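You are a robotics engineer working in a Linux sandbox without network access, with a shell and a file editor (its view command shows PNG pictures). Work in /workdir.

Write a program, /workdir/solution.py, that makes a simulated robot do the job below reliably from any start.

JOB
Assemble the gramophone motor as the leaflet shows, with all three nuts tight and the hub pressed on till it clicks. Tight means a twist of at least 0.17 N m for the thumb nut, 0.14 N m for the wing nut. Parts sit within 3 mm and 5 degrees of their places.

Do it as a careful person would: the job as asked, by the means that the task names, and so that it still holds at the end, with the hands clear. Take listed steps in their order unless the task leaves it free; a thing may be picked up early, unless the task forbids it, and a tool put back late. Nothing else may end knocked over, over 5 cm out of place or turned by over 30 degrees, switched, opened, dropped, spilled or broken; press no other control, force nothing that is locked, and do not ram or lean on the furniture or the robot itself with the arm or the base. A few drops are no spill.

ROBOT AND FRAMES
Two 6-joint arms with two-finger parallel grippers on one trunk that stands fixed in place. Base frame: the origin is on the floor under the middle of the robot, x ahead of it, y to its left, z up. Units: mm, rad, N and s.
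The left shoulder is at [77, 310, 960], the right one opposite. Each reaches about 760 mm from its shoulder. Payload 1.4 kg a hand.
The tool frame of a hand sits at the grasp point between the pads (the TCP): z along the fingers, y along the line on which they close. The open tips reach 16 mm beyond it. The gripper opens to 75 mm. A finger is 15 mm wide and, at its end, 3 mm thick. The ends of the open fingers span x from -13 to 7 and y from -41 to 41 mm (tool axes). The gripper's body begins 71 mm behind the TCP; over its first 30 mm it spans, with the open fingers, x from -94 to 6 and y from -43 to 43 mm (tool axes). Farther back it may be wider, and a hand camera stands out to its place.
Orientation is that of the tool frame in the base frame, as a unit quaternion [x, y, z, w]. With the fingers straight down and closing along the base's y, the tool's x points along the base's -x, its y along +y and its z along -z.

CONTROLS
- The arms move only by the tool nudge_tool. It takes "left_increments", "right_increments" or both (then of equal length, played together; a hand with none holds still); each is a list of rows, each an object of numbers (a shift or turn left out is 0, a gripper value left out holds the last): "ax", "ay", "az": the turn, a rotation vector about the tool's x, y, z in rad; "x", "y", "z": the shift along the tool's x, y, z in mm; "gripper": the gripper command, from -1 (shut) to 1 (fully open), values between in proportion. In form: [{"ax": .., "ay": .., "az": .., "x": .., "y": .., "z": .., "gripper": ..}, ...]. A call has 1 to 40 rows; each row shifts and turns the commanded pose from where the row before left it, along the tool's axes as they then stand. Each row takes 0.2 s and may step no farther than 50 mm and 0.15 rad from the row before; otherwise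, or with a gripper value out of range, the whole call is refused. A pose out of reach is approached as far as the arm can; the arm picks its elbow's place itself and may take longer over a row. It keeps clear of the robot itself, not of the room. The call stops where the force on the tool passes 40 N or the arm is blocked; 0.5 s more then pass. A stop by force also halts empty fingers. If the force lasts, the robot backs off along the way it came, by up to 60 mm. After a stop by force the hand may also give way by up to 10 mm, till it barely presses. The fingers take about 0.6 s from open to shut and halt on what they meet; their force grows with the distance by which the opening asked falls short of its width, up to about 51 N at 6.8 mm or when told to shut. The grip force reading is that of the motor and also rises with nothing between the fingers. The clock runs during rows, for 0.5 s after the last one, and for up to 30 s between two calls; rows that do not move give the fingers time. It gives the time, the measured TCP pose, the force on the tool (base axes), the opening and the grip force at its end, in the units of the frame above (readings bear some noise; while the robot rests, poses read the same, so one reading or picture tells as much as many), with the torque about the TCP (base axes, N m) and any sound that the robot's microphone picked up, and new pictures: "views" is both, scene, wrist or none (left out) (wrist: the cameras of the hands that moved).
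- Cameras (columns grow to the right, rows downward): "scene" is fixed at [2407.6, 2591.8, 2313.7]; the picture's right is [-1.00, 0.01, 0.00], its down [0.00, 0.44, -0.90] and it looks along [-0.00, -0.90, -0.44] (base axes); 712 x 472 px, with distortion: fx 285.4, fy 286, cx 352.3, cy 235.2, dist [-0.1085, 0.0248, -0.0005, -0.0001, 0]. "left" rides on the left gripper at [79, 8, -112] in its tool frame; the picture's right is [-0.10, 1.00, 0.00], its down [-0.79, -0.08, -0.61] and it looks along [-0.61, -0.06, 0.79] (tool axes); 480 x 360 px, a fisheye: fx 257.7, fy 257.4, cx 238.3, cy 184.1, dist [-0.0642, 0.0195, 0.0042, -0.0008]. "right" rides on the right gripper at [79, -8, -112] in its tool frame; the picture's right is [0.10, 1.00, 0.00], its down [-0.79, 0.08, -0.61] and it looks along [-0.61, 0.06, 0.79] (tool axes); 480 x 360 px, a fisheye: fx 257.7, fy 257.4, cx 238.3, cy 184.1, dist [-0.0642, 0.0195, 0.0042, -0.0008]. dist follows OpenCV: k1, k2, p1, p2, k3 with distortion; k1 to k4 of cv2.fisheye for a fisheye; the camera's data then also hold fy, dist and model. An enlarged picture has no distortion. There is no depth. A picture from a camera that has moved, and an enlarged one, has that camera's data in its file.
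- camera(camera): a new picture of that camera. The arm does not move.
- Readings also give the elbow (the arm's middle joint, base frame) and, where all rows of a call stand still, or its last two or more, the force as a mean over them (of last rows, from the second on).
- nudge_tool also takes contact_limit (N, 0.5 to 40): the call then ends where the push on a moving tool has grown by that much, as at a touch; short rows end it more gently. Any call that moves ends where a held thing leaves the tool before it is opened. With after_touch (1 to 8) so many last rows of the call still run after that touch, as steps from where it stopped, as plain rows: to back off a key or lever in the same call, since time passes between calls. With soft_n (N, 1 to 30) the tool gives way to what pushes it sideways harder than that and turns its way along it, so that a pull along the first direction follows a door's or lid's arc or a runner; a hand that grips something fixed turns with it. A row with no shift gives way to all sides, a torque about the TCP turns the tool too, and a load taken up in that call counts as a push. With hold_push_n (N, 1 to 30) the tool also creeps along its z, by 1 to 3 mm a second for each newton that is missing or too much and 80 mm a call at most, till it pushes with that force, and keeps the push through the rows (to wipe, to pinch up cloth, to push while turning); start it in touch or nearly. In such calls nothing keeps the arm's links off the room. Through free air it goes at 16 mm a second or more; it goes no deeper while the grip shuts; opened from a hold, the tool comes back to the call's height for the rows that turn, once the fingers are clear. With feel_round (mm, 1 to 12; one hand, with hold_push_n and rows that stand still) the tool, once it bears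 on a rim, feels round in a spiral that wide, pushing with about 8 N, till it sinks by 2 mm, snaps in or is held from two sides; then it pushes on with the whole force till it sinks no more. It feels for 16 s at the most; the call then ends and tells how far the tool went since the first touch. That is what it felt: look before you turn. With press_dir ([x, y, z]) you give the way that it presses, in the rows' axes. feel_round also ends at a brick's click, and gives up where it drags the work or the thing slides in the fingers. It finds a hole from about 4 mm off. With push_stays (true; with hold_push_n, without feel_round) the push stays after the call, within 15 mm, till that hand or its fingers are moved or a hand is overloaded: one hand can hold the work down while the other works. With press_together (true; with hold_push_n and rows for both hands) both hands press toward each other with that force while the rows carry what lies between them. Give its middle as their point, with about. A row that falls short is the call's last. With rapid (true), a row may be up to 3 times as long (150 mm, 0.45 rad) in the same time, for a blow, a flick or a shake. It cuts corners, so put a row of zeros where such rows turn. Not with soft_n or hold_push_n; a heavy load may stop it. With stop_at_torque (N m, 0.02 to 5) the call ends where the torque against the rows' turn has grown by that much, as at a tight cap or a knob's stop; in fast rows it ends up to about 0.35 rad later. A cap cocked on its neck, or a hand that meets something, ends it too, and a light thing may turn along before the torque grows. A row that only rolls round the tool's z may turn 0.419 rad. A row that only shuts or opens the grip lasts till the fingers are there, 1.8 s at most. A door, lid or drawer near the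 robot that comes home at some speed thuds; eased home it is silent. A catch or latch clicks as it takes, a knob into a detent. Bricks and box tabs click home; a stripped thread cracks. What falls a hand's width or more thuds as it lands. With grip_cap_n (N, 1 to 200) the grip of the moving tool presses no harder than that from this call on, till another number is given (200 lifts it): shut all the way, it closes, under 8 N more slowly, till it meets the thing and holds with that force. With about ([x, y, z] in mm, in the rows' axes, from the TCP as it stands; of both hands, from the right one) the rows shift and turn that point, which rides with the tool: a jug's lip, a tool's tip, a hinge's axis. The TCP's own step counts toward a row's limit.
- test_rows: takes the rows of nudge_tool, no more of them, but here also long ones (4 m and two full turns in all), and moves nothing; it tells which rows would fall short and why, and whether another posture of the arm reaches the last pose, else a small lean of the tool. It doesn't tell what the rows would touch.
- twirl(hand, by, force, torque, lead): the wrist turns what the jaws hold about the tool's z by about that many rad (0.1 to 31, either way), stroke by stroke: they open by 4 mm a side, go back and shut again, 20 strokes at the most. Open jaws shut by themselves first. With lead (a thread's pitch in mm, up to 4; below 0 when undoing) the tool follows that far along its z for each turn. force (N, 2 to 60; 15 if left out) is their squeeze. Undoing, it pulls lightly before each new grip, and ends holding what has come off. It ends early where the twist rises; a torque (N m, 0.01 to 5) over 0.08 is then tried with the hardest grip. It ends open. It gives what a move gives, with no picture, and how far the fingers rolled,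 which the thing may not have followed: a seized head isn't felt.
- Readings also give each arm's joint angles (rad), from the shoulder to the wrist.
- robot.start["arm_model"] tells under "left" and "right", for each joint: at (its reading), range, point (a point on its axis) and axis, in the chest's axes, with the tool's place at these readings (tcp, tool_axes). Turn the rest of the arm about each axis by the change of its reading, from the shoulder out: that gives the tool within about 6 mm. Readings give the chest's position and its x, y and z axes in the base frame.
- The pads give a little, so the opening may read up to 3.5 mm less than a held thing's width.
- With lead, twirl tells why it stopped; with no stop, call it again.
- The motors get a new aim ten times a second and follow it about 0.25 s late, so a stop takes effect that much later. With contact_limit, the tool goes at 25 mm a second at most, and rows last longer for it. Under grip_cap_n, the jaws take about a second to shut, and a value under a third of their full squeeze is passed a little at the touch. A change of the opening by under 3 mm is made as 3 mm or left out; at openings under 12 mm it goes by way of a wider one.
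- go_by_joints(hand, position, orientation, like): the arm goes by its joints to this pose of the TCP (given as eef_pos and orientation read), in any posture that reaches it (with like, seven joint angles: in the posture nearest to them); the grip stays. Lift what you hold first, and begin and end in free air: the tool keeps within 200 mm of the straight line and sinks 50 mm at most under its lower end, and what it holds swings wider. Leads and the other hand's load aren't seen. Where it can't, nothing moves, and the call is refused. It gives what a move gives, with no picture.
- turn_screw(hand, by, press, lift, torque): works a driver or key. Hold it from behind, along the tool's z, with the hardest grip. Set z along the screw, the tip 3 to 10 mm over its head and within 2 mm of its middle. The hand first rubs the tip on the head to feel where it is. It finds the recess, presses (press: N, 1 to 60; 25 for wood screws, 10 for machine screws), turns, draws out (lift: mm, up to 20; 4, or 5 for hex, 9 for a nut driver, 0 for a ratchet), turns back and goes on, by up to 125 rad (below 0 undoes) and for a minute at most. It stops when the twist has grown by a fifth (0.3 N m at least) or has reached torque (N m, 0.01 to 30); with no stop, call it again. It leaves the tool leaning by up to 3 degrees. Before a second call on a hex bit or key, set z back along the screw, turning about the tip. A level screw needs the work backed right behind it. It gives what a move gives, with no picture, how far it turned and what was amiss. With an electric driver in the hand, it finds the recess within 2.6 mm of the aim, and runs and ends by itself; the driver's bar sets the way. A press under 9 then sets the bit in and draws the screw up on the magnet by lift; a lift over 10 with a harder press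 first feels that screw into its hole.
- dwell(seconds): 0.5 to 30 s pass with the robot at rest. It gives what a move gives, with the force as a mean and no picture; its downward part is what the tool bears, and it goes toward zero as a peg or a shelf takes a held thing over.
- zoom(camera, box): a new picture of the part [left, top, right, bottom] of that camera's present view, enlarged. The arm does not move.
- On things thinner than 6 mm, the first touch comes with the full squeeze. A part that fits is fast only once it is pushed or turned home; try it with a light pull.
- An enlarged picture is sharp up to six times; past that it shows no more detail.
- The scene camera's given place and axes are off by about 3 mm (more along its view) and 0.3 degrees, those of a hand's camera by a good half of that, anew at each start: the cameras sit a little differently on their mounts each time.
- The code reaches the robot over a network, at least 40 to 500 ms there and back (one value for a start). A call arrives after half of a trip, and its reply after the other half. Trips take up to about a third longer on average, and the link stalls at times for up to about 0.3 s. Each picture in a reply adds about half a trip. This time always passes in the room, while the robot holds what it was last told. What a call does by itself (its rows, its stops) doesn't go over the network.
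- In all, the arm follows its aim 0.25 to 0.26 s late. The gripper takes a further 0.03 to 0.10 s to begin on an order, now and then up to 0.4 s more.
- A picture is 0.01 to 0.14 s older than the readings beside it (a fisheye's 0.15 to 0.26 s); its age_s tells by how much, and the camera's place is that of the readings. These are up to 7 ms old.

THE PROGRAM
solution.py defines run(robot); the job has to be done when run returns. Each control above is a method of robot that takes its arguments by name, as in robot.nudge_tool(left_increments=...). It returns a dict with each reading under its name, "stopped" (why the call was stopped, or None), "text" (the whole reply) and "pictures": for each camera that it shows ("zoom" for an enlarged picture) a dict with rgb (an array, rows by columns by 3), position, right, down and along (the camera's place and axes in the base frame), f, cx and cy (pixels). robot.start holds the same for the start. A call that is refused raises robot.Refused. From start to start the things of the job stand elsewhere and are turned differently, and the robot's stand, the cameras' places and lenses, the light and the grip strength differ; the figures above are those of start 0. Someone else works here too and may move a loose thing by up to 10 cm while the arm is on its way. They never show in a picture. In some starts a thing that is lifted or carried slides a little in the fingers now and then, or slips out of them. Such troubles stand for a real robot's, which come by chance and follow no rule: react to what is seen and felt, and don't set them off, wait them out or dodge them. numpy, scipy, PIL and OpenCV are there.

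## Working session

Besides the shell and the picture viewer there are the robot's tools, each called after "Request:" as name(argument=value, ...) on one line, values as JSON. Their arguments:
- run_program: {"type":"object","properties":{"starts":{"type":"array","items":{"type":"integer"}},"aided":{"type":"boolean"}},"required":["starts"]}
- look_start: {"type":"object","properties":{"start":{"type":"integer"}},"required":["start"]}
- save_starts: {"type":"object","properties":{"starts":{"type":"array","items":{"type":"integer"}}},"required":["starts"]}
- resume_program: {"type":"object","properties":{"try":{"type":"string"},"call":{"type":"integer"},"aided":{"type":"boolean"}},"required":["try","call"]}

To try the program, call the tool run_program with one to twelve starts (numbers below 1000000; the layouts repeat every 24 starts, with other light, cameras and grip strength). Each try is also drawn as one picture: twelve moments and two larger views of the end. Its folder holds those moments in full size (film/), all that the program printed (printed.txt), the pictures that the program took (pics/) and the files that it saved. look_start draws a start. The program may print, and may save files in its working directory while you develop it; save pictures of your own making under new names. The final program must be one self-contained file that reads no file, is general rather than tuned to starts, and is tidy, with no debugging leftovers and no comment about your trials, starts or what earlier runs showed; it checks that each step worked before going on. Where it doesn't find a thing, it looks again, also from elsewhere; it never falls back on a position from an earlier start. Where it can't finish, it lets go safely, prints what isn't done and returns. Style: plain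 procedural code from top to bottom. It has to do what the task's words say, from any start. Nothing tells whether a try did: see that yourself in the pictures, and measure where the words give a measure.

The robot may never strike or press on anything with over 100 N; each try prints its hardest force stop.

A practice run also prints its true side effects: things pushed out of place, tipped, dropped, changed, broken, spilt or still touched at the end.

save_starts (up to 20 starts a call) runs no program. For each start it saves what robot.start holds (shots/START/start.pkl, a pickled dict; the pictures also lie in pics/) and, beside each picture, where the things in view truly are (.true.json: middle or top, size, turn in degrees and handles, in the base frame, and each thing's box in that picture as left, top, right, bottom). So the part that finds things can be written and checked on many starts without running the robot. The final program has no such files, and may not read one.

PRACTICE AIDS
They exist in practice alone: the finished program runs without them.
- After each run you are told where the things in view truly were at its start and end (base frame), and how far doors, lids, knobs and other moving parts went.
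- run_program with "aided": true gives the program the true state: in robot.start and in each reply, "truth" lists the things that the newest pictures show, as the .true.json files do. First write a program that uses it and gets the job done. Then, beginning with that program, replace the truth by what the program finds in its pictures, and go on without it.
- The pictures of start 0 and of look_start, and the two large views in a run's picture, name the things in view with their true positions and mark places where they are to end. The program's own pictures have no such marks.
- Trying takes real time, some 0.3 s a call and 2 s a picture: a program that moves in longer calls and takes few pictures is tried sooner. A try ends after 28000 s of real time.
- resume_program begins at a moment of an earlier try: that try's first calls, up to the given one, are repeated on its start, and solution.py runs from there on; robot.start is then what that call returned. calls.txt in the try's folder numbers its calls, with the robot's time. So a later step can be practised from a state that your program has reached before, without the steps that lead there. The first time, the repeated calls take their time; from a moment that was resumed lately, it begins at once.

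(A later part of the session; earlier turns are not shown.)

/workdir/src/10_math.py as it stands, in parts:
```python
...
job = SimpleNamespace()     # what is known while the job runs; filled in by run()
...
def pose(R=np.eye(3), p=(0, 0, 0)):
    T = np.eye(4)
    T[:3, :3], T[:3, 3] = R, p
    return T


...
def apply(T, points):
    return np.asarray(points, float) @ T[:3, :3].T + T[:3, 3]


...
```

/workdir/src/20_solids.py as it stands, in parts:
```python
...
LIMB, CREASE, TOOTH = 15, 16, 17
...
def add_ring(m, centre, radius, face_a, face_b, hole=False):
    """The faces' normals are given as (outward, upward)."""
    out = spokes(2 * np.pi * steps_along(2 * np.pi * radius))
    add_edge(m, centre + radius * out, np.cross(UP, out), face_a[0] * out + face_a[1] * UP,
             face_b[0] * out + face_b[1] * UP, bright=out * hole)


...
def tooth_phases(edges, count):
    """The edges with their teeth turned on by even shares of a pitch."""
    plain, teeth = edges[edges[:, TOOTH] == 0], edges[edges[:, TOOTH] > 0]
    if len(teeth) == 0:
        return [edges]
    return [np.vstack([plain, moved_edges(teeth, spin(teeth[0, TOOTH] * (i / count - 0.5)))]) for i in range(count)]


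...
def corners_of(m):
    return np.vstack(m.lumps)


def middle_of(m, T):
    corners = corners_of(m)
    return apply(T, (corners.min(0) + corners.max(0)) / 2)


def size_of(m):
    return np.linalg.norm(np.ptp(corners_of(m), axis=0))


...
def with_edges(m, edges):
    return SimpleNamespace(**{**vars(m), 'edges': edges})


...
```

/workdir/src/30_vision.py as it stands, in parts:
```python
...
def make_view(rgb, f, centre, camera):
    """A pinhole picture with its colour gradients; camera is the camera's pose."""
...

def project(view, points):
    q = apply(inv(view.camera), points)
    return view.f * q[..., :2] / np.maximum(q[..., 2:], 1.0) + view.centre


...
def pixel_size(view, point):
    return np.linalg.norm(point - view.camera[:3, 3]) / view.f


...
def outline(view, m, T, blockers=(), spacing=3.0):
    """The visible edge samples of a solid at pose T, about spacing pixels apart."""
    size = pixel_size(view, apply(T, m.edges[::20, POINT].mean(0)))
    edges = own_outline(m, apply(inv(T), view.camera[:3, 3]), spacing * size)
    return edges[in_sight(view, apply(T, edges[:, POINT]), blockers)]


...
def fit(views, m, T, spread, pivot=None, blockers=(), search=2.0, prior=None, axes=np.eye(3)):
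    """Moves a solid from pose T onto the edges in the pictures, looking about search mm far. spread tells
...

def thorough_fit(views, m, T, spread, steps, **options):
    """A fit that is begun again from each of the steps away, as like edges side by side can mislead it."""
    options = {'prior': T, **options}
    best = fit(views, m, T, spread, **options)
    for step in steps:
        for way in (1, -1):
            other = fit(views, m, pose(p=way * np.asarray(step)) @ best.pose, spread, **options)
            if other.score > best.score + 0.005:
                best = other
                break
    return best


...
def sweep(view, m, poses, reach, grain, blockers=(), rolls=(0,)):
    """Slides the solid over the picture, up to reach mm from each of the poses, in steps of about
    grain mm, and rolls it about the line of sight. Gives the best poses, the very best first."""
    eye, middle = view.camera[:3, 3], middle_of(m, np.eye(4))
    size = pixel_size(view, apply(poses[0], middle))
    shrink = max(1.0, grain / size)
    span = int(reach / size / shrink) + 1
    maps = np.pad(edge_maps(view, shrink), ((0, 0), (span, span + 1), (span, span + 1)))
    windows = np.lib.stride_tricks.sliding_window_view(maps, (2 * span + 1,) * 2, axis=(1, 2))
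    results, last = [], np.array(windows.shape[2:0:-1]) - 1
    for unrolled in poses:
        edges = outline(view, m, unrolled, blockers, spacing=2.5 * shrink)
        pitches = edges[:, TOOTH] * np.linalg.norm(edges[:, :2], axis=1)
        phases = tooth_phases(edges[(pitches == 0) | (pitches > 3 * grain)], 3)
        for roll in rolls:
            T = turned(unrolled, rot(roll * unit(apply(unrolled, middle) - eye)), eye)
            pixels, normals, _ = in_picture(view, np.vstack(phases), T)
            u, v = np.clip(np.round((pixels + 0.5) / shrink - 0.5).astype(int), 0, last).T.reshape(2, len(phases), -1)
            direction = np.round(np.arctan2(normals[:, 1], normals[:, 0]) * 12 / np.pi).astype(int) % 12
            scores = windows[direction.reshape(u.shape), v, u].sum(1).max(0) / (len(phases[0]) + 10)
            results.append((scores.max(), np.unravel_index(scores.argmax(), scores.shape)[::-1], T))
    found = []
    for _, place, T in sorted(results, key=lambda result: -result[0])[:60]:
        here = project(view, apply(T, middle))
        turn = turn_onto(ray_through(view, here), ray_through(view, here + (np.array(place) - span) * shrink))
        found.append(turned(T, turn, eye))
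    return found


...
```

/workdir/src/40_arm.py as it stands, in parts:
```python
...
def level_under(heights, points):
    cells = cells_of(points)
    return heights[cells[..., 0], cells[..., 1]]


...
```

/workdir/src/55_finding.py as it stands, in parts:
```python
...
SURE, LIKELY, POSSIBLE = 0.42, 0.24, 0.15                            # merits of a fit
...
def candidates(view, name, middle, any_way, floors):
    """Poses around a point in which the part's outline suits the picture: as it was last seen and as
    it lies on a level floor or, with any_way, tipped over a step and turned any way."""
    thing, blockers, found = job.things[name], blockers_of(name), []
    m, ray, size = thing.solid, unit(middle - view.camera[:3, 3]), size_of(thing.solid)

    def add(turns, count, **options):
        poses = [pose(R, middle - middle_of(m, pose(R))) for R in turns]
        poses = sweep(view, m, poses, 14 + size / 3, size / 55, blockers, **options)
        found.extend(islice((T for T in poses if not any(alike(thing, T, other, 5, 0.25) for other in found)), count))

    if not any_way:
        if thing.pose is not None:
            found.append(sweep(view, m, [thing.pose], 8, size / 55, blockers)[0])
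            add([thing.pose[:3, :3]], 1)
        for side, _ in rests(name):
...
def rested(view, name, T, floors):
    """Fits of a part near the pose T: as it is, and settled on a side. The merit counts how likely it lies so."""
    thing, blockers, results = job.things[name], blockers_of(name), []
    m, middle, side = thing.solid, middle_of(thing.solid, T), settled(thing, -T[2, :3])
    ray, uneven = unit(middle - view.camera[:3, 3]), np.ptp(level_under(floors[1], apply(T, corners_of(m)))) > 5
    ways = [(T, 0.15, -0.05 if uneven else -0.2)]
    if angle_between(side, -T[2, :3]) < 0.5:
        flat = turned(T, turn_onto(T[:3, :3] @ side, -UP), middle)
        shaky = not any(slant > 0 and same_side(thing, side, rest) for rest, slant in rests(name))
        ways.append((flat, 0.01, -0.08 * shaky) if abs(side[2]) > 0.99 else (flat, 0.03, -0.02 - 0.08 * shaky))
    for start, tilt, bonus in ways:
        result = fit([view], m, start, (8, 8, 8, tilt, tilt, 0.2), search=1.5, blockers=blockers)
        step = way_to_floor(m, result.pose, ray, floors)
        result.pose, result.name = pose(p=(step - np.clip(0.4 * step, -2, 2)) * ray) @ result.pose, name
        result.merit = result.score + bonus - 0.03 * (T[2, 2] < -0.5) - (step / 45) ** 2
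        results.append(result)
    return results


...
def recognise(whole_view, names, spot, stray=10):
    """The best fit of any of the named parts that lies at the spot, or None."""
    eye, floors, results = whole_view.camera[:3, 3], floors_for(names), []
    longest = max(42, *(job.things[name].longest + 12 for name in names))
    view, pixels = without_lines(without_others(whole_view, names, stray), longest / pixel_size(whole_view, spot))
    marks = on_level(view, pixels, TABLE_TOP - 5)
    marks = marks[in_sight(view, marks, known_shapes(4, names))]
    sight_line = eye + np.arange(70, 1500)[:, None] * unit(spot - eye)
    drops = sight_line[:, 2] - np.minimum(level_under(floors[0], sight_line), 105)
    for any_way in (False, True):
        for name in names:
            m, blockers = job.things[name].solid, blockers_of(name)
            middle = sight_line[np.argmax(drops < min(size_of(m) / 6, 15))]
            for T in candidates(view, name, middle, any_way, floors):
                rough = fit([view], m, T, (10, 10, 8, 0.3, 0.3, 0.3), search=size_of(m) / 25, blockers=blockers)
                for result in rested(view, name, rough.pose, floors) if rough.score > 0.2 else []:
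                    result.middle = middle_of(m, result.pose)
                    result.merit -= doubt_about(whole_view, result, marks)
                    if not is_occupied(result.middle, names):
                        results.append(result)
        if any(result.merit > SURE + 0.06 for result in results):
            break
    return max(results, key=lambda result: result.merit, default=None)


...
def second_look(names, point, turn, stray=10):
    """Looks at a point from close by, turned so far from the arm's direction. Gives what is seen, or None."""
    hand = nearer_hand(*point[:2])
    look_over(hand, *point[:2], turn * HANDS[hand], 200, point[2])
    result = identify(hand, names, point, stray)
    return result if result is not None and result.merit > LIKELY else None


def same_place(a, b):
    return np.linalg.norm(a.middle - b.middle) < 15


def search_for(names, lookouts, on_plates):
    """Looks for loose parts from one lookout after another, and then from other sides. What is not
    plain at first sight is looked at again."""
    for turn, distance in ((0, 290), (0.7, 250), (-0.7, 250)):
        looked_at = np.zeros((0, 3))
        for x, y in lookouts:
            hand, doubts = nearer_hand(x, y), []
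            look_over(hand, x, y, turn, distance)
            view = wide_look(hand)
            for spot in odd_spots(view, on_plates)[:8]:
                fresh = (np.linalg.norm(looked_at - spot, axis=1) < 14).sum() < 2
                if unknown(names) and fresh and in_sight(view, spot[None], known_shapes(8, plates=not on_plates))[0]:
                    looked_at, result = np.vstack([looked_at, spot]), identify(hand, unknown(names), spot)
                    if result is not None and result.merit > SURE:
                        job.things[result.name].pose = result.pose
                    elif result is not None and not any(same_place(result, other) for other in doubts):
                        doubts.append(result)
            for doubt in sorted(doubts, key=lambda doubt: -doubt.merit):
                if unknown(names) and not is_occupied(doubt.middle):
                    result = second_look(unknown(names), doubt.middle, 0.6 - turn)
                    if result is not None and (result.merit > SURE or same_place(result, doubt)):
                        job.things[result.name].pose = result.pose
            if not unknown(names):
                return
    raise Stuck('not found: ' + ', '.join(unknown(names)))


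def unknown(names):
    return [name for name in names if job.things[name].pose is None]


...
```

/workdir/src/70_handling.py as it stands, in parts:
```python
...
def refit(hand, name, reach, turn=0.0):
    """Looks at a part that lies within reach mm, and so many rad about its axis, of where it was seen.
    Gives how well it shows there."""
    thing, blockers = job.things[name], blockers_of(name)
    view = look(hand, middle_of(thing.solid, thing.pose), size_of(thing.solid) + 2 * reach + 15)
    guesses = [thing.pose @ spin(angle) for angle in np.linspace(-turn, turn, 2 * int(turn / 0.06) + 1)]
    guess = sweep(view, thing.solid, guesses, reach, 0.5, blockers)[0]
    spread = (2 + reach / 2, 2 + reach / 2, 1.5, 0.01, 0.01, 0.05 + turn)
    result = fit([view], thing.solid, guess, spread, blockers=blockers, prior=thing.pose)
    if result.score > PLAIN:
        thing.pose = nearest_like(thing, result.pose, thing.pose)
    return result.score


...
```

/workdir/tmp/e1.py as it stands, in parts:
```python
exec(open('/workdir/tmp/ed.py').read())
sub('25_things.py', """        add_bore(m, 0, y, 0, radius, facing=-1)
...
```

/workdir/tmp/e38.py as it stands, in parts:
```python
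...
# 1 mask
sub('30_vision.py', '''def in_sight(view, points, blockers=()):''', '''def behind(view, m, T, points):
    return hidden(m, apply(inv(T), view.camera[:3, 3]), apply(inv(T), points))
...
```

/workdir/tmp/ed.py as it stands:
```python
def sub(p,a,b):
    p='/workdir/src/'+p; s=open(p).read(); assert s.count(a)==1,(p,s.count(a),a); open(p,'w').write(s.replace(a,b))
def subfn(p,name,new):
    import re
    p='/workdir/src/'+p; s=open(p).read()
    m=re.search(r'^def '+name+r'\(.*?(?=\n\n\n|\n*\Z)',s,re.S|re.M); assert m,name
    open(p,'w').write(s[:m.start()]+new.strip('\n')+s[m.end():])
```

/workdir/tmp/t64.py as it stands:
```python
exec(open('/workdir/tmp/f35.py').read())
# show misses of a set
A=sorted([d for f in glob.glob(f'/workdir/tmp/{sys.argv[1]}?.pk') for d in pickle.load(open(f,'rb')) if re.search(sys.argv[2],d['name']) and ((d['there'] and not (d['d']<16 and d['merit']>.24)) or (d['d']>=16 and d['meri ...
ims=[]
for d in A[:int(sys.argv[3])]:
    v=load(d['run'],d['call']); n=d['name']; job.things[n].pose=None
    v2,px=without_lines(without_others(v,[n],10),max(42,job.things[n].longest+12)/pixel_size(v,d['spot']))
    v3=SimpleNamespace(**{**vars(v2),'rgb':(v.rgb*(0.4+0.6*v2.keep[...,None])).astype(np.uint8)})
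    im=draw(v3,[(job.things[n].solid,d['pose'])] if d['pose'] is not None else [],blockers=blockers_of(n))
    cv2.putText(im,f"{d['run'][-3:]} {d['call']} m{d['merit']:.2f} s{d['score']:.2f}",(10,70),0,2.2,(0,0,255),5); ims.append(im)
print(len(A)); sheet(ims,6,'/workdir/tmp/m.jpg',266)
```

View /workdir/tmp/m.jpg

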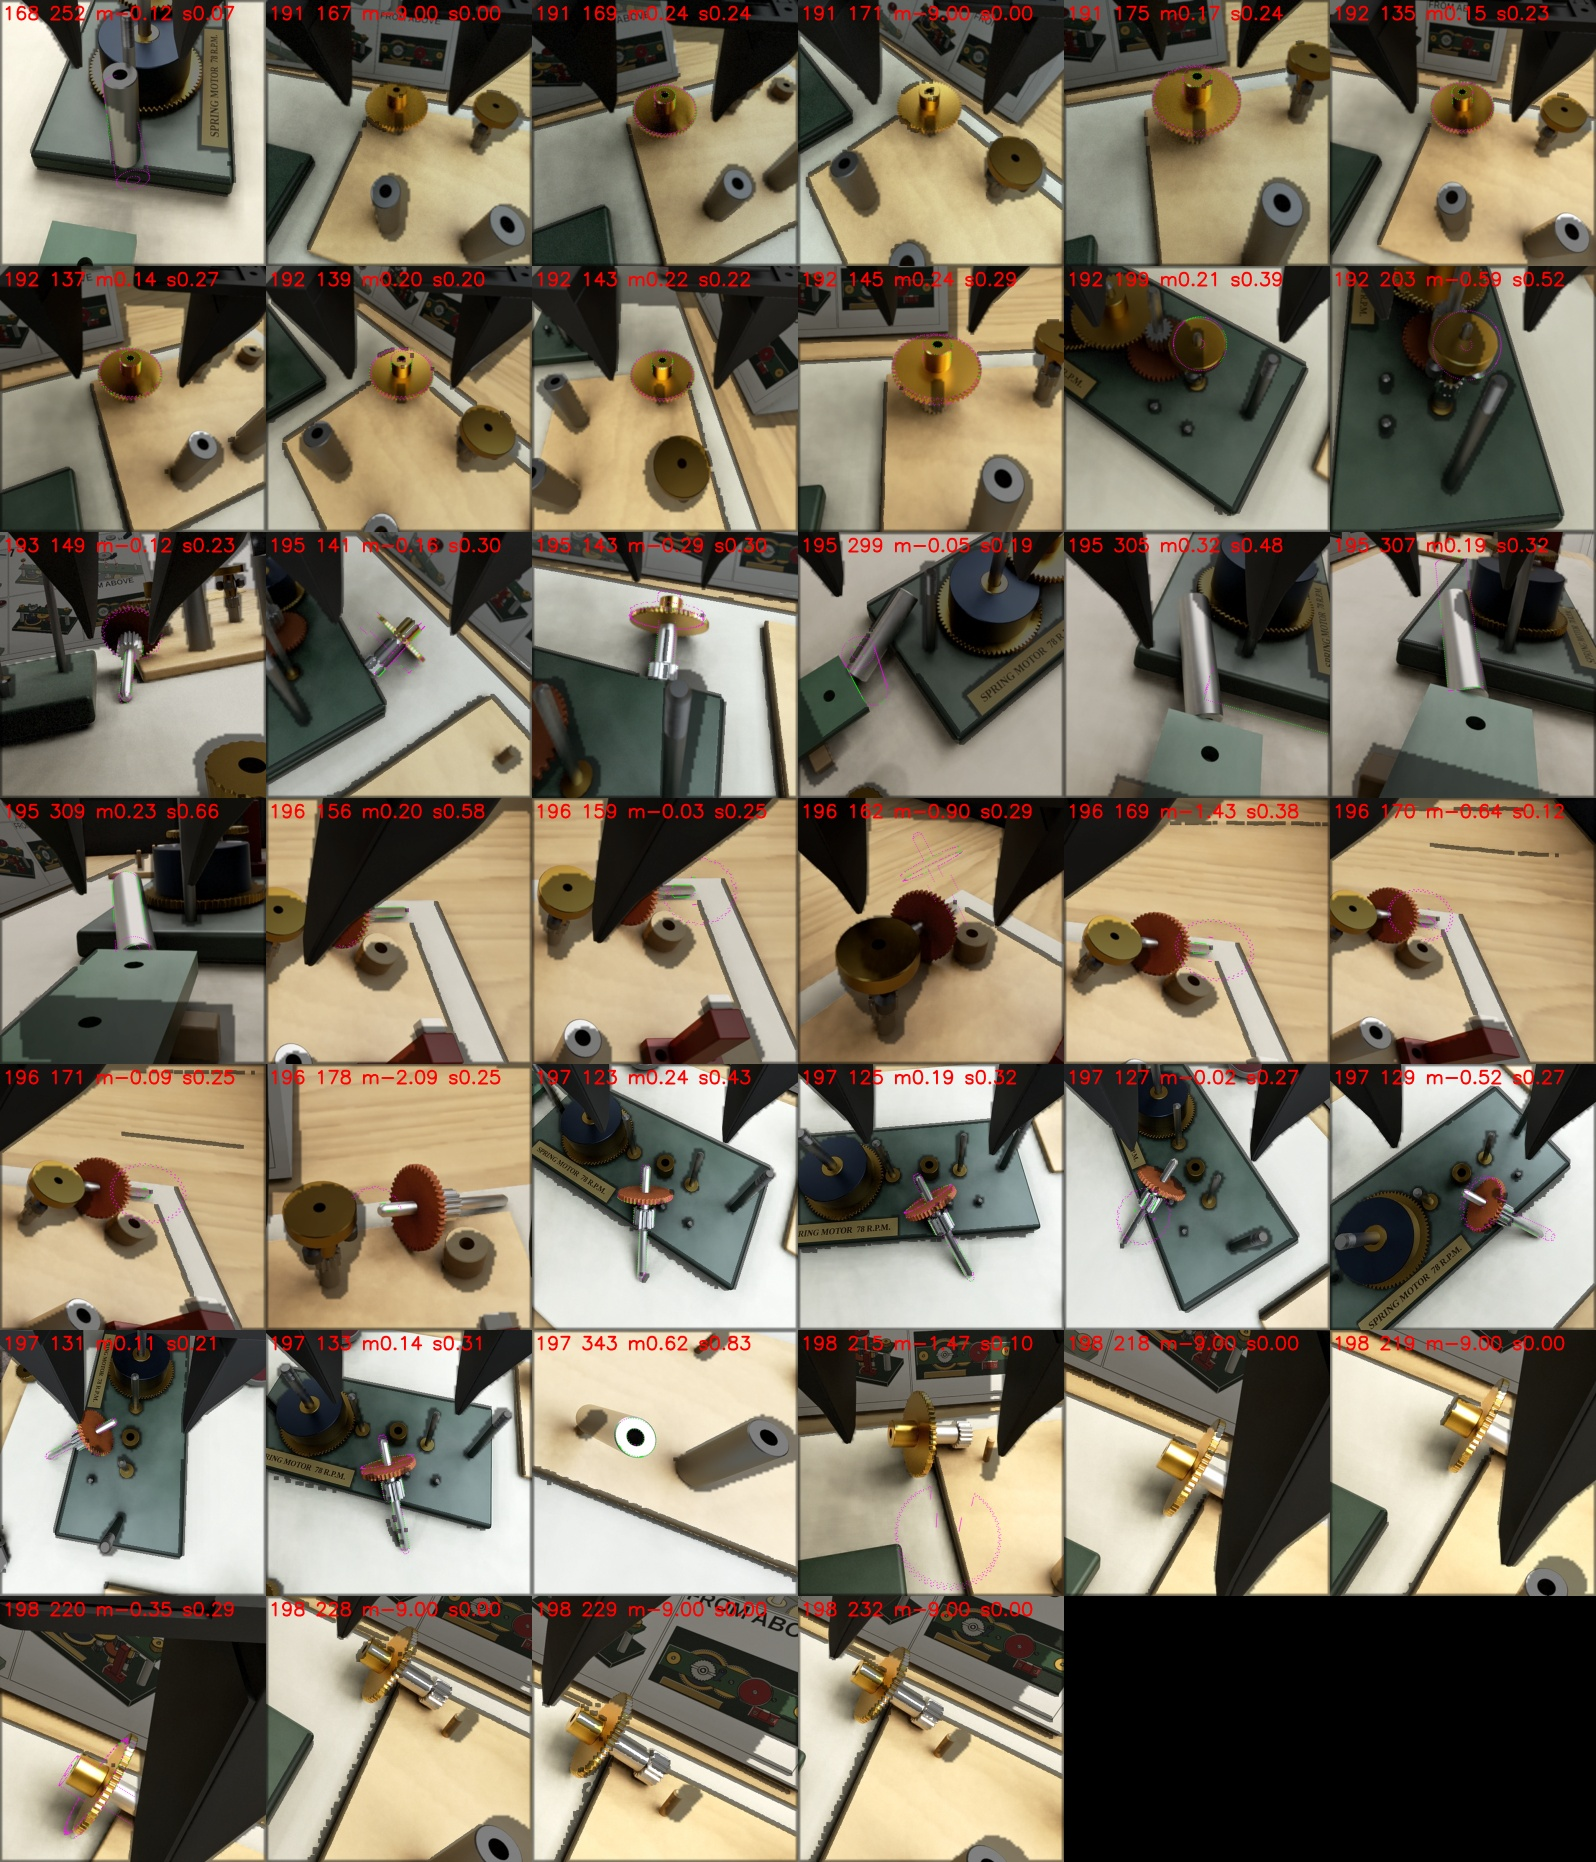

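```bash
cd /workdir && cat src/20_solids.py; sed -n 40,85p src/25_things.py; grep -h -E "refit (left|right) (second wheel|spindle) score" runs/055_*/printed.txt | sed -E 's/.*refit (left|right) //; s/ moved.*//' | sort | tr '\n' ';' | sed 's/second wheel score/W/g; s/spindle score/S/g'
```

```text
# ---------------------------------------------------------------- solids
# A solid holds samples of its visible edges, the rods and convex hulls that hide things behind
# them, and convex lumps that stand for its bulk.

SAMPLE = 0.5
POINT, ALONG, FACE_A, FACE_B, BRIGHT = (slice(i, i + 3) for i in range(0, 15, 3))
LIMB, CREASE, TOOTH = 15, 16, 17


def solid():
    return SimpleNamespace(edges=np.zeros((0, 18)), rods=np.zeros((0, 5)), hulls=[], lumps=[], inset=0.25)


def add_edge(m, points, along, face_a, face_b, bright=(0, 0, 0), limb=0.0, crease=1.0, tooth=0.0):
    """bright points to the edge's brighter side; limb is the radius of a round flank; crease is the
    edge's weight where both of its faces show; tooth is the angle from one tooth to the next."""
    rows = np.zeros((len(points), 18))
    for columns, value in ((POINT, points), (ALONG, along), (FACE_A, face_a), (FACE_B, face_b),
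                           (BRIGHT, bright), (LIMB, limb), (CREASE, crease), (TOOTH, tooth)):
        rows[:, columns] = value
    m.edges = np.vstack([m.edges, rows])


def steps_along(length):
    count = max(1, int(length / SAMPLE))
    return (np.arange(count) + 0.5) / count


def add_line(m, a, b, face_a, face_b, **kind):
    a, b = np.asarray(a, float), np.asarray(b, float)
    points = a + np.outer(steps_along(np.linalg.norm(b - a)), b - a)
    add_edge(m, points, unit(b - a), face_a, face_b, **kind)


def spokes(angles):
    return np.c_[np.cos(angles), np.sin(angles), np.zeros(len(angles))]


def add_ring(m, centre, radius, face_a, face_b, hole=False):
    """The faces' normals are given as (outward, upward)."""
    out = spokes(2 * np.pi * steps_along(2 * np.pi * radius))
    add_edge(m, centre + radius * out, np.cross(UP, out), face_a[0] * out + face_a[1] * UP,
             face_b[0] * out + face_b[1] * UP, bright=out * hole)


def add_bore(m, x, y, z, radius, facing=1):
    add_ring(m, (x, y, z), radius, (0, facing), (0, facing), hole=True)


def add_rod(m, x, y, radius, z0, z1, top_radius=None):
    top_radius = top_radius or radius
    m.rods = np.vstack([m.rods, (x, y, min(radius, top_radius), z0, z1)])
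    out = spokes(np.arange(20) * np.pi / 10)
    m.lumps.append(np.vstack([(x, y, z0) + radius * out, (x, y, z1) + top_radius * out]))


def add_lathe(m, profile, x=0.0, y=0.0):
    """A turned piece; its profile of (radius, height) runs from below up. Inner corners get a ring."""
    profile = np.array(profile, float)
    normals = unit(np.diff(profile, axis=0)[:, ::-1] * [1, -1])
    for (radius, z), before, after in zip(profile[1:], normals, normals[1:]):
        add_ring(m, (x, y, z), radius, before, after)
    for (r0, z0), (r1, z1) in zip(profile, profile[1:]):
        if z1 > z0:
            add_rod(m, x, y, r0, z0, z1, r1)
            t = steps_along(z1 - z0)
            for side in (1, -1):
                add_edge(m, (x, y, z0) + np.outer(t * (z1 - z0), UP), UP, 0, 0,
                         limb=side * (r0 + t * (r1 - r0)))


def add_post(m, x, y, radius, z0, z1, point, tip_radius):
    add_lathe(m, [(radius, z0), (radius, z1 - point), (tip_radius, z1), (0, z1)], x, y)


def add_hull(m, corners):
    corners = np.asarray(corners, float)
    m.hulls.append(np.unique(ConvexHull(corners).equations.round(4), axis=0))
    m.lumps.append(corners)


def add_prism(m, base, rise, dark=False, skip=(), **kind):
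    """A convex polygon drawn out along rise; the sides listed in skip get no edges."""
    base, rise = np.asarray(base, float), np.asarray(rise, float)
    add_hull(m, np.vstack([base, base + rise]))
    up, following = unit(rise), np.roll(base, -1, 0)
    outs = unit(np.cross(following - base, up))
    outs *= np.sign(((base - base.mean(0)) * outs).sum(1))[:, None]
    for i, (a, b, out) in enumerate(zip(base, following, outs)):
        if i in skip:
            continue
        lines = [(a, b, -up), (a + rise, b + rise, up)]
        if (i - 1) % len(base) not in skip:
            lines.append((a, a + rise, outs[i - 1]))
        for start, end, face in lines:
            add_line(m, start, end, out, face, bright=(out + face) * dark, **kind)


def oblong(x0, x1, y0, y1, z):
    return np.array([(x0, y0, z), (x1, y0, z), (x1, y1, z), (x0, y1, z)], float)


def add_box(m, x0, x1, y0, y1, z0, z1, **kind):
    add_prism(m, oblong(x0, x1, y0, y1, z0), (0, 0, z1 - z0), **kind)


def add_gear(m, count, tooth, z0, z1, uprights=False):
    """tooth lists the corners of one tooth as (fraction of the pitch, radius)."""
    radii = [radius for _, radius in tooth]
    add_rod(m, 0, 0, max(radii), z0, z1)
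    m.rods[-1, 2] = np.mean(radii)
    angles = [(i + share) * 2 * np.pi / count for i in range(count) for share, _ in tooth]
    corners = spokes(angles) * np.tile(radii, count)[:, None]
    outs, pitch = unit(np.cross(np.roll(corners, -1, 0) - corners, UP)), 2 * np.pi / count
    for i, (a, b, out) in enumerate(zip(corners, np.roll(corners, -1, 0), outs)):
        add_line(m, a + z1 * UP, b + z1 * UP, out, UP, tooth=pitch)
        add_line(m, a + z0 * UP, b + z0 * UP, out, -UP, tooth=pitch)
        if uprights and radii[i % len(tooth)] == max(radii):
            add_line(m, a + z0 * UP, a + z1 * UP, out, outs[i - 1], crease=0.3, tooth=pitch)


def spur(root, tip):
    return [(-0.4, root), (-0.1, tip), (0.1, tip), (0.4, root)]


def moved_edges(edges, T):
    edges = edges.copy()
    edges[:, :15] = (edges[:, :15].reshape(-1, 3) @ T[:3, :3].T).reshape(-1, 15)
    edges[:, POINT] += T[:3, 3]
    return edges


def tooth_phases(edges, count):
    """The edges with their teeth turned on by even shares of a pitch."""
    plain, teeth = edges[edges[:, TOOTH] == 0], edges[edges[:, TOOTH] > 0]
    if len(teeth) == 0:
        return [edges]
    return [np.vstack([plain, moved_edges(teeth, spin(teeth[0, TOOTH] * (i / count - 0.5)))]) for i in range(count)]


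def joined(pieces):
    """One solid from upright (solid, pose) pieces; how their teeth are turned counts as unknown."""
    whole = solid()
    for m, T in pieces:
        whole.edges = np.vstack([whole.edges, moved_edges(m.edges[m.edges[:, TOOTH] == 0], T)])
        for x, y, radius, z0, z1 in m.rods:
            x, y, lift = apply(T, (x, y, 0))
            whole.rods = np.vstack([whole.rods, (x, y, radius, z0 + lift, z1 + lift)])
        whole.hulls += [planes @ inv(T) for planes in m.hulls]
        whole.lumps += [apply(T, corners) for corners in m.lumps]
    return whole


def corners_of(m):
    return np.vstack(m.lumps)


def middle_of(m, T):
    corners = corners_of(m)
    return apply(T, (corners.min(0) + corners.max(0)) / 2)


def size_of(m):
    return np.linalg.norm(np.ptp(corners_of(m), axis=0))


def swollen(m, by):
    """The solid, hiding a little more than it does."""
    return SimpleNamespace(**{**vars(m), 'inset': -by})


def with_edges(m, edges):
    return SimpleNamespace(**{**vars(m), 'edges': edges})


def hidden(m, eye, points):
    """Which of the points the solid hides from the eye; all in the solid's frame."""
    rays, inset = eye - points, m.inset
    x, y, radius, z0, z1 = m.rods.T
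    px, py = points[:, :1] - x, points[:, 1:2] - y
    a = (rays[:, :2] ** 2).sum(1)[:, None] + 1e-9
    b = px * rays[:, :1] + py * rays[:, 1:2]
    square = b * b - a * (px * px + py * py - (radius - inset) ** 2)
    root = np.sqrt(np.maximum(square, 0))
    low = (z0 + inset / 2 - points[:, 2:]) / (rays[:, 2:] + 1e-9)
    high = (z1 - inset / 2 - points[:, 2:]) / (rays[:, 2:] + 1e-9)
    enter = np.maximum(np.maximum((-b - root) / a, np.minimum(low, high)), 0)
    leave = np.minimum(np.minimum((-b + root) / a, np.maximum(low, high)), 1)
    covered = ((square > 0) & (enter < leave)).any(1)
    for planes in m.hulls:
        rate = rays @ planes[:, :3].T + 1e-9
        t = -(points @ planes[:, :3].T + planes[:, 3] + inset) / rate
        enter = np.maximum(np.where(rate < 0, t, 0).max(1), 0)
        covered |= enter < np.minimum(np.where(rate > 0, t, 1).min(1), 1)
    return covered
    add_lathe(m, [(29, 4), (29, 30.7), (0, 30.7)])
    add_lathe(m, [(8.8, 30.7), (8.8, 32), (0, 32)])
    add_bore(m, 0, 0, 32, 4.25)
    add_bore(m, 0, 0, 0, 4.25, facing=-1)
    return m


def make_spindle():
    m = solid()
    add_lathe(m, [(0, 0), (2, 0), (3.45, 2), (3.45, 21.5)])
    add_gear(m, 44, spur(20.9, 22.6), 21.5, 25.3)
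    add_lathe(m, [(3.45, 25.3), (3.45, 35)])
    add_lathe(m, [(8.7, 35), (8.7, 48)])
    add_lathe(m, [(8, 48), (3.45, 48), (3.45, 86.6), (2, 90), (0, 90)])
    return m


def make_second_wheel():
    m = solid()
    add_lathe(m, [(9.9, 0), (9.9, 8)])
    add_lathe(m, [(6.3, 8), (6.3, 36)])
    add_gear(m, 56, spur(27, 28.85), 35.8, 39.75)
    add_lathe(m, [(8.85, 39.75), (8.85, 55.7), (0, 55.7)])
    add_bore(m, 0, 0, 55.9, 3.3)
    return m


def make_governor():
    m = solid()
    add_lathe(m, [(0, 0), (5, 0), (5, 17), (6.7, 17), (6.7, 27), (4.75, 27), (4.75, 50.6)])
    add_rod(m, 0, 0, 13, 37, 47)
    add_lathe(m, [(0, 50.6), (16, 50.6), (16, 58), (0, 58)])
    add_bore(m, 0, 0, 58, 2.55)
    return m


def make_brake():
    m = solid()
    add_box(m, -8.8, 8.8, -18.85, 18.85, 0, 10)
    add_box(m, -5.75, 6.8, -6.8, 6.8, 10, 61)
    add_box(m, 6.8, 14, -4.8, 4.8, 52, 60)
    for y in (-13, 13):
        add_bore(m, 0, y, 10, 2.9)
    return m


W 0.32/497;W 0.33/379;W 0.33/496;W 0.34/498;W 0.37/500;W 0.41/380;W 0.41/496;W 0.41/909;W 0.43/781;W 0.44/811;W 0.45/497;W 0.46/496;W 0.46/861;W 0.49/784;W 0.51/799;W 0.54/786;W 0.54/786;W 0.54/788;W 0.54/797;S 0.40/401;S 0.41/403;S 0.42/401;S 0.43/401;S 0.44/253;S 0.44/402;S 0.45/382;S 0.45/402;S 0.45/404;S 0.47/401;S 0.48/400;S 0.48/402;S 0.50/400;S 0.51/400;S 0.51/401;S 0.52/401;S 0.54/402;S 0.55/401;S 0.57/231;
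```

```bash
cd /workdir && python3 - <<'E'
exec(open('/workdir/tmp/ed.py').read())
sub('30_vision.py',"""        edges = outline(view, m, unrolled, blockers, spacing=2.5 * shrink)
        pitches = edges[:, TOOTH] * np.linalg.norm(edges[:, :2], axis=1)
        phases = tooth_phases(edges[(pitches == 0) | (pitches > 3 * grain)], 3)
""","""        phases = tooth_phases(outline(view, m, unrolled, blockers, spacing=2.5 * shrink), 3)
""")
sub('30_vision.py',"""    eye, middle = view.camera[:3, 3], middle_of(m, np.eye(4))
    size = pixel_size""","""    eye, middle, m = view.camera[:3, 3], middle_of(m, np.eye(4)), blurred(m, grain)
    size = pixel_size""")
sub('20_solids.py',"""def hidden(m, eye, points):""",'''def blurred(m, grain):
    """The solid as it shows in a picture with pixels of grain mm: fine teeth merge into a plain rim."""
    teeth = m.edges[m.edges[:, TOOTH] > 0]
    radii = np.linalg.norm(teeth[:, :2], axis=1)
    if len(teeth) == 0 or teeth[0, TOOTH] * radii.mean() > 3 * grain:
        return m
    plain = with_edges(m, m.edges[m.edges[:, TOOTH] == 0])
    for z, facing in ((teeth[:, 2].min(), -1), (teeth[:, 2].max(), 1)):
        add_ring(plain, (0, 0, z), np.percentile(radii, 60), (1, 0), (0, facing))
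    return plain


def hidden(m, eye, points):''')
E
grep -n "add_gear" src/25_things.py; grep -n "sweep(" src/[1-8]*.py | cut -c1-170; time tmp/r63 B "spindle|second|governor|pillar"
```

```text
39:    add_gear(m, 72, spur(34.75, 37), 0, 4)
50:    add_gear(m, 44, spur(20.9, 22.6), 21.5, 25.3)
61:    add_gear(m, 56, spur(27, 28.85), 35.8, 39.75)
109:    add_gear(m, 24, [(-0.4, 11.45), (-0.18, 11.93), (0.18, 11.93), (0.4, 11.45)], 4.2, 13.8)
117:    add_gear(m, 24, [(0, 17.25), (0.2, 20.1)], 0, 8, uprights=True)
src/30_vision.py:169:def sweep(view, m, poses, reach, grain, blockers=(), rolls=(0,)):
src/50_survey.py:19:    result = fit([view], outlines, sweep(view, outlines, [np.eye(4)], 7, 0.5)[0], (2, 2, 2, 0.003, 0.003, 0.003),
src/50_survey.py:33:    result = best_fit([view], bed, sweep(view, bed, guesses, doubt + 3, 1.2)[:3], (20, 20, 20, 0.1, 0.1, 0.1),
src/50_survey.py:50:        found = [sweep(view, bed, guesses[i:i + 27], 130, 2.0)[:3] for i in (0, 27, 54)]
src/55_finding.py:23:        found = [grounded_at(view, T, level) for T in sweep(view, group, guesses, 50, 2.5, blockers)[:6]]
src/55_finding.py:110:        poses = sweep(view, m, poses, 14 + size / 3, size / 55, blockers, **options)
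src/55_finding.py:115:            found.append(sweep(view, m, [thing.pose], 8, size / 55, blockers)[0])
src/55_finding.py:306:        found = sweep(view, m, guesses, 110, 2.5, blockers)[:10]
src/70_handling.py:18:    guess = sweep(view, thing.solid, guesses, reach, 0.5, blockers)[0]
src/70_handling.py:39:        other = best_fit([view], m, sweep(view, m, guesses, 10, 0.6)[:3], (6, 1, 6, 0.02, 0.3, 0.2), **options)
src/70_handling.py:65:    result = best_fit([view], bed, [np.eye(4), sweep(view, bed, guesses, 14, 0.8, hiding)[0]], spread, **options)
governor         3 3 {'T': [1, 1, 1], 'F': [1, 0, 0]} {'T': [1, 1, 1], 'F': [1, 0, 0]}
left pillar      12 18 {'T': [7, 6, 4], 'F': [3, 2, 1]} {'T': [7, 6, 4], 'F': [3, 2, 1]}
second wheel     27 34 {'T': [15, 10, 3], 'F': [0, 0, 0]} {'T': [15, 9, 2], 'F': [0, 0, 0]}
spindle          18 24 {'T': [7, 4, 1], 'F': [0, 0, 0]} {'T': [9, 5, 1], 'F': [0, 0, 0]}
                 60 79 {'T': [30, 21, 9], 'F': [4, 2, 1]} {'T': [32, 21, 8], 'F': [4, 2, 1]}
real	0m40.277s
user	1m18.034s
sys	0m0.375s
```

```bash
cd /workdir && python3 - <<'E'
exec(open('/workdir/tmp/ed.py').read())
sub('30_vision.py',"""def project(view, points):""",'''def coarse_view(view, shrink):
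    """The view with pixels that are so many times as large."""
    rgb, keep = (cv2.resize(picture, None, fx=1 / shrink, fy=1 / shrink, interpolation=cv2.INTER_AREA)
                 for picture in (view.rgb, view.keep))
    coarse = make_view(rgb, view.f / shrink, (view.centre + 0.5) / shrink - 0.5, view.camera)
    coarse.keep, coarse.blockers = keep, view.blockers
    return coarse


def project(view, points):''')
sub('55_finding.py',"""        poses = [pose(R, middle - middle_of(m, pose(R))) for R in turns]
""","""        poses = [pose(R, middle - middle_of(m, pose(R))) for R in turns]
        poses = [pose(p=max(0, floor - apply(T, corners_of(m))[:, 2].min()) / ray[2] * ray) @ T for T in poses]
""")
sub('55_finding.py',"""size_of(thing.solid)

    def add(""","""size_of(thing.solid)
    floor = min(level_under(floors[0], middle), middle[2])

    def add(""")
E
time tmp/r63 B "spindle|second|governor|pillar"
python3 - <<'E'
exec(open('/workdir/tmp/ed.py').read())
sub('55_finding.py',"""                rough = fit([view], m, T, (10, 10, 8, 0.3, 0.3, 0.3), search=size_of(m) / 25, blockers=blockers)
""","""                rough = fit([coarse], blurred(m, size_of(m) / 55), T, (10, 10, 8, 0.3, 0.3, 0.3),
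                            search=size_of(m) / 25, blockers=blockers)
""")
sub('55_finding.py',"""            for T in candidates(view, name, middle, any_way, floors):
""","""            coarse = coarse_view(view, max(1, size_of(m) / 130 / pixel_size(view, middle)))
            for T in candidates(view, name, middle, any_way, floors):
""")
E
time tmp/r63 C "spindle|second|governor|pillar"
```

```text
governor         3 3 {'T': [1, 1, 1], 'F': [1, 0, 0]} {'T': [2, 2, 1], 'F': [0, 0, 0]}
left pillar      12 18 {'T': [7, 6, 4], 'F': [3, 2, 1]} {'T': [8, 8, 5], 'F': [3, 2, 0]}
second wheel     27 34 {'T': [15, 10, 3], 'F': [0, 0, 0]} {'T': [18, 12, 4], 'F': [0, 0, 0]}
spindle          18 24 {'T': [7, 4, 1], 'F': [0, 0, 0]} {'T': [11, 5, 1], 'F': [0, 0, 0]}
                 60 79 {'T': [30, 21, 9], 'F': [4, 2, 1]} {'T': [39, 27, 11], 'F': [3, 2, 0]}
governor         3 3 {'T': [1, 1, 1], 'F': [1, 0, 0]} {'T': [2, 2, 1], 'F': [0, 0, 0]}
left pillar      12 18 {'T': [7, 6, 4], 'F': [3, 2, 1]} {'T': [8, 8, 6], 'F': [2, 2, 0]}
second wheel     27 34 {'T': [15, 10, 3], 'F': [0, 0, 0]} {'T': [17, 10, 2], 'F': [0, 0, 0]}
spindle          18 24 {'T': [7, 4, 1], 'F': [0, 0, 0]} {'T': [12, 6, 1], 'F': [0, 0, 0]}
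                 60 79 {'T': [30, 21, 9], 'F': [4, 2, 1]} {'T': [39, 26, 10], 'F': [2, 2, 0]}
real	0m41.582s
user	1m20.928s
sys	0m0.383s

real	0m40.801s
user	1m20.119s
sys	0m0.391s
```

```bash
cd /workdir && python3 - <<'E'
exec(open('/workdir/tmp/ed.py').read())
sub('55_finding.py',"""        result = fit([view], m, start, (8, 8, 8, tilt, tilt, 0.2), search=1.5, blockers=blockers)
""","""        result = fit_either_way(view, m, start, (8, 8, 8, tilt, tilt, 0.2), search=1.5, blockers=blockers)
""")
sub('55_finding.py',"""                rough = fit([coarse], blurred(m, size_of(m) / 55), T, (10, 10, 8, 0.3, 0.3, 0.3),
                            search=size_of(m) / 25, blockers=blockers)
""","""                rough = fit_either_way(view, m, T, (10, 10, 8, 0.3, 0.3, 0.3), search=size_of(m) / 25, blockers=blockers)
""")
sub('55_finding.py',"""            coarse = coarse_view(view, max(1, size_of(m) / 130 / pixel_size(view, middle)))
""","")
sub('30_vision.py',"""def thorough_fit(""",'''def fit_either_way(view, m, T, spread, **options):
    """The better of two fits of a large gear: by its teeth, or by its plain rim in a coarser picture."""
    fine, plain = fit([view], m, T, spread, **options), blurred(m, size_of(m) / 55)
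    if plain is m:
        return fine
    coarse = fit([coarse_view(view, max(1, GRAIN / pixel_size(view, T[:3, 3])))], plain, T, spread, **options)
    coarse.score *= FACTOR
    return max(fine, coarse, key=lambda result: result.score)


import os
GRAIN,FACTOR=float(os.environ.get('G',1)),float(os.environ.get('F',0.8))
def thorough_fit(''')
E
for g in 0.7 1.0 1.3; do echo $g; G=$g F=0.8 tmp/r63 C "spindle|second|barrel"; done
```

```text
0.7
barrel           44 47 {'T': [44, 44, 18], 'F': [0, 0, 0]} {'T': [44, 44, 22], 'F': [0, 0, 0]}
second wheel     27 34 {'T': [15, 10, 3], 'F': [0, 0, 0]} {'T': [22, 20, 6], 'F': [0, 0, 0]}
spindle          18 24 {'T': [7, 4, 1], 'F': [0, 0, 0]} {'T': [11, 6, 1], 'F': [2, 0, 0]}
                 89 105 {'T': [66, 58, 22], 'F': [0, 0, 0]} {'T': [77, 70, 29], 'F': [2, 0, 0]}
1.0
barrel           44 47 {'T': [44, 44, 18], 'F': [0, 0, 0]} {'T': [44, 44, 24], 'F': [0, 0, 0]}
second wheel     27 34 {'T': [15, 10, 3], 'F': [0, 0, 0]} {'T': [21, 19, 5], 'F': [0, 0, 0]}
spindle          18 24 {'T': [7, 4, 1], 'F': [0, 0, 0]} {'T': [11, 5, 1], 'F': [2, 0, 0]}
                 89 105 {'T': [66, 58, 22], 'F': [0, 0, 0]} {'T': [76, 68, 30], 'F': [2, 0, 0]}
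1.3
barrel           44 47 {'T': [44, 44, 18], 'F': [0, 0, 0]} {'T': [44, 44, 23], 'F': [0, 0, 0]}
second wheel     27 34 {'T': [15, 10, 3], 'F': [0, 0, 0]} {'T': [21, 19, 4], 'F': [0, 0, 0]}
spindle          18 24 {'T': [7, 4, 1], 'F': [0, 0, 0]} {'T': [14, 5, 1], 'F': [0, 0, 0]}
                 89 105 {'T': [66, 58, 22], 'F': [0, 0, 0]} {'T': [79, 68, 28], 'F': [0, 0, 0]}
```

```bash
cd /workdir && G=0.8 F=0.9 tmp/r63 C "spindle|second"; sed -i 's/sheet(ims,6,\(.*\),266)/sheet(ims,5,\1,320)/' tmp/t64.py; OMP_NUM_THREADS=1 python3 tmp/t64.py C "spindle|second" 20
```

```text
second wheel     27 34 {'T': [15, 10, 3], 'F': [0, 0, 0]} {'T': [21, 20, 11], 'F': [0, 0, 0]}
spindle          18 24 {'T': [7, 4, 1], 'F': [0, 0, 0]} {'T': [10, 6, 1], 'F': [3, 1, 0]}
                 45 58 {'T': [22, 14, 4], 'F': [0, 0, 0]} {'T': [31, 26, 12], 'F': [3, 1, 0]}
20
```

View /workdir/tmp/m.jpg

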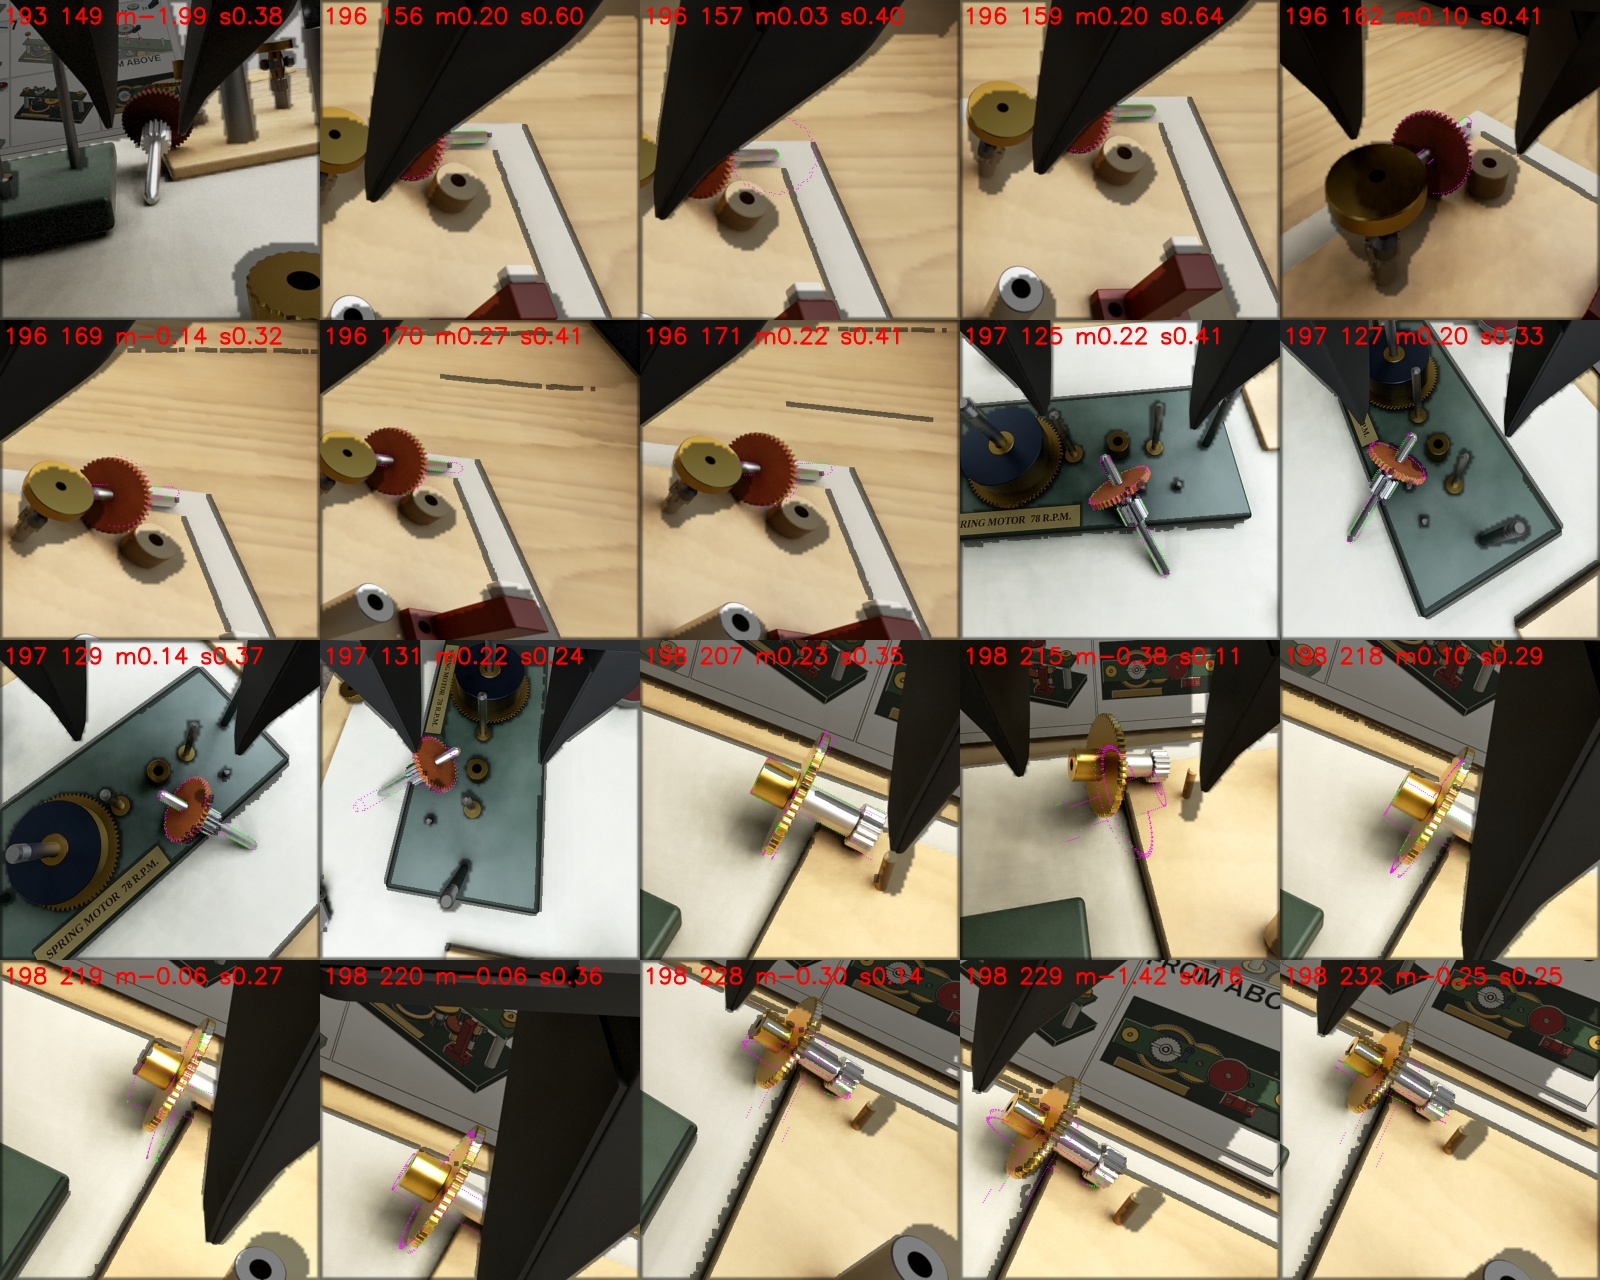

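```bash
cd /workdir && python3 - <<'E'
exec(open('/workdir/tmp/ed.py').read())
sub('30_vision.py',"""import os
GRAIN,FACTOR=float(os.environ.get('G',1)),float(os.environ.get('F',0.8))
""","")
subfn('30_vision.py','fit_either_way','''
def fit_gear_or_other(view, m, T, spread, **options):
    pass
''')
subfn('30_vision.py','fit_gear_or_other','''
def lenient_fit(view, m, T, spread, **options):
    """A fit to one view. A large gear whose teeth do not show well is fitted by its rim, in a coarser picture."""
    fine = fit([view], m, T, spread, **options)
    if fine.score > 0.45 or not is_large_gear(m):
        return fine
    coarse = fit([coarse_view(view, max(1, 0.8 / pixel_size(view, T[:3, 3])))], blurred(m, 2), T, spread, **options)
    coarse.score *= 0.9
    return max(fine, coarse, key=lambda result: result.score)
''')
sub('20_solids.py',"""def hidden(m, eye, points):""",'''def is_large_gear(m):
    return size_of(m) > 80 and m.edges[:, TOOTH].any()


def hidden(m, eye, points):''')
s=open('/workdir/src/55_finding.py').read().replace('fit_either_way','lenient_fit'); open('/workdir/src/55_finding.py','w').write(s)
sub('55_finding.py',"result.merit = result.score + bonus - 0.03 * (T[2, 2] < -0.5) - (step / 45) ** 2",
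 "result.merit = result.score + bonus + 0.06 * is_large_gear(m) - 0.03 * (T[2, 2] < -0.5) - (step / 45) ** 2")
sub('70_handling.py',"result = fit([view], thing.solid, guess, spread, blockers=blockers, prior=thing.pose)","result = lenient_fit(view, thing.solid, guess, spread, blockers=blockers, prior=thing.pose)")
sub('55_finding.py',"""                    result = second_look(unknown(names), doubt.middle, 0.6 - turn)
                    if result is not None and (result.merit > SURE or same_place(result, doubt)):
                        job.things[result.name].pose = result.pose
""","""                    settle_doubt(unknown(names), doubt, [0.6 - turn] + [-0.6 - turn] * on_plates)
""")
sub('55_finding.py',"""def search_for(""",'''def settle_doubt(names, doubt, turns):
    """Looks from other sides at what may be one of the named parts, and notes its place if it is."""
    for turn in turns:
        for name in names:
            job.things[name].pose = doubt.pose if name == doubt.name else None
        result = second_look(names, doubt.middle, turn)
        agreed = result is not None and (result.merit > SURE or same_place(result, doubt))
        for name in names:
            job.things[name].pose = result.pose if agreed and name == result.name else None
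        if agreed:
            return


def search_for(''')
E
grep -n "def standing_things" -A8 src/40_arm.py; grep -n "blockers_of(" src/55_finding.py | cut -c1-140
```

```text
225:def standing_things(without=()):
226-    """All things whose place is known, as (solid, pose)."""
227-    return [(thing.solid, thing.pose) for name, thing in job.things.items()
228-            if thing.pose is not None and name not in without]
229-
230-
231-def relief(things, margin):
232-    """A map of how high the things rise, widened by the margin or, if that is below zero, narrowed."""
233-    heights = np.full(CELLS, TABLE_TOP, np.float32)
105:    thing, blockers, found = job.things[name], blockers_of(name), []
139:    thing, blockers, results = job.things[name], blockers_of(name), []
170:    edges = outline_in_phase(view, job.things[result.name].solid, result.pose, blockers_of(result.name))
208:            m, blockers = job.things[name].solid, blockers_of(name)
```

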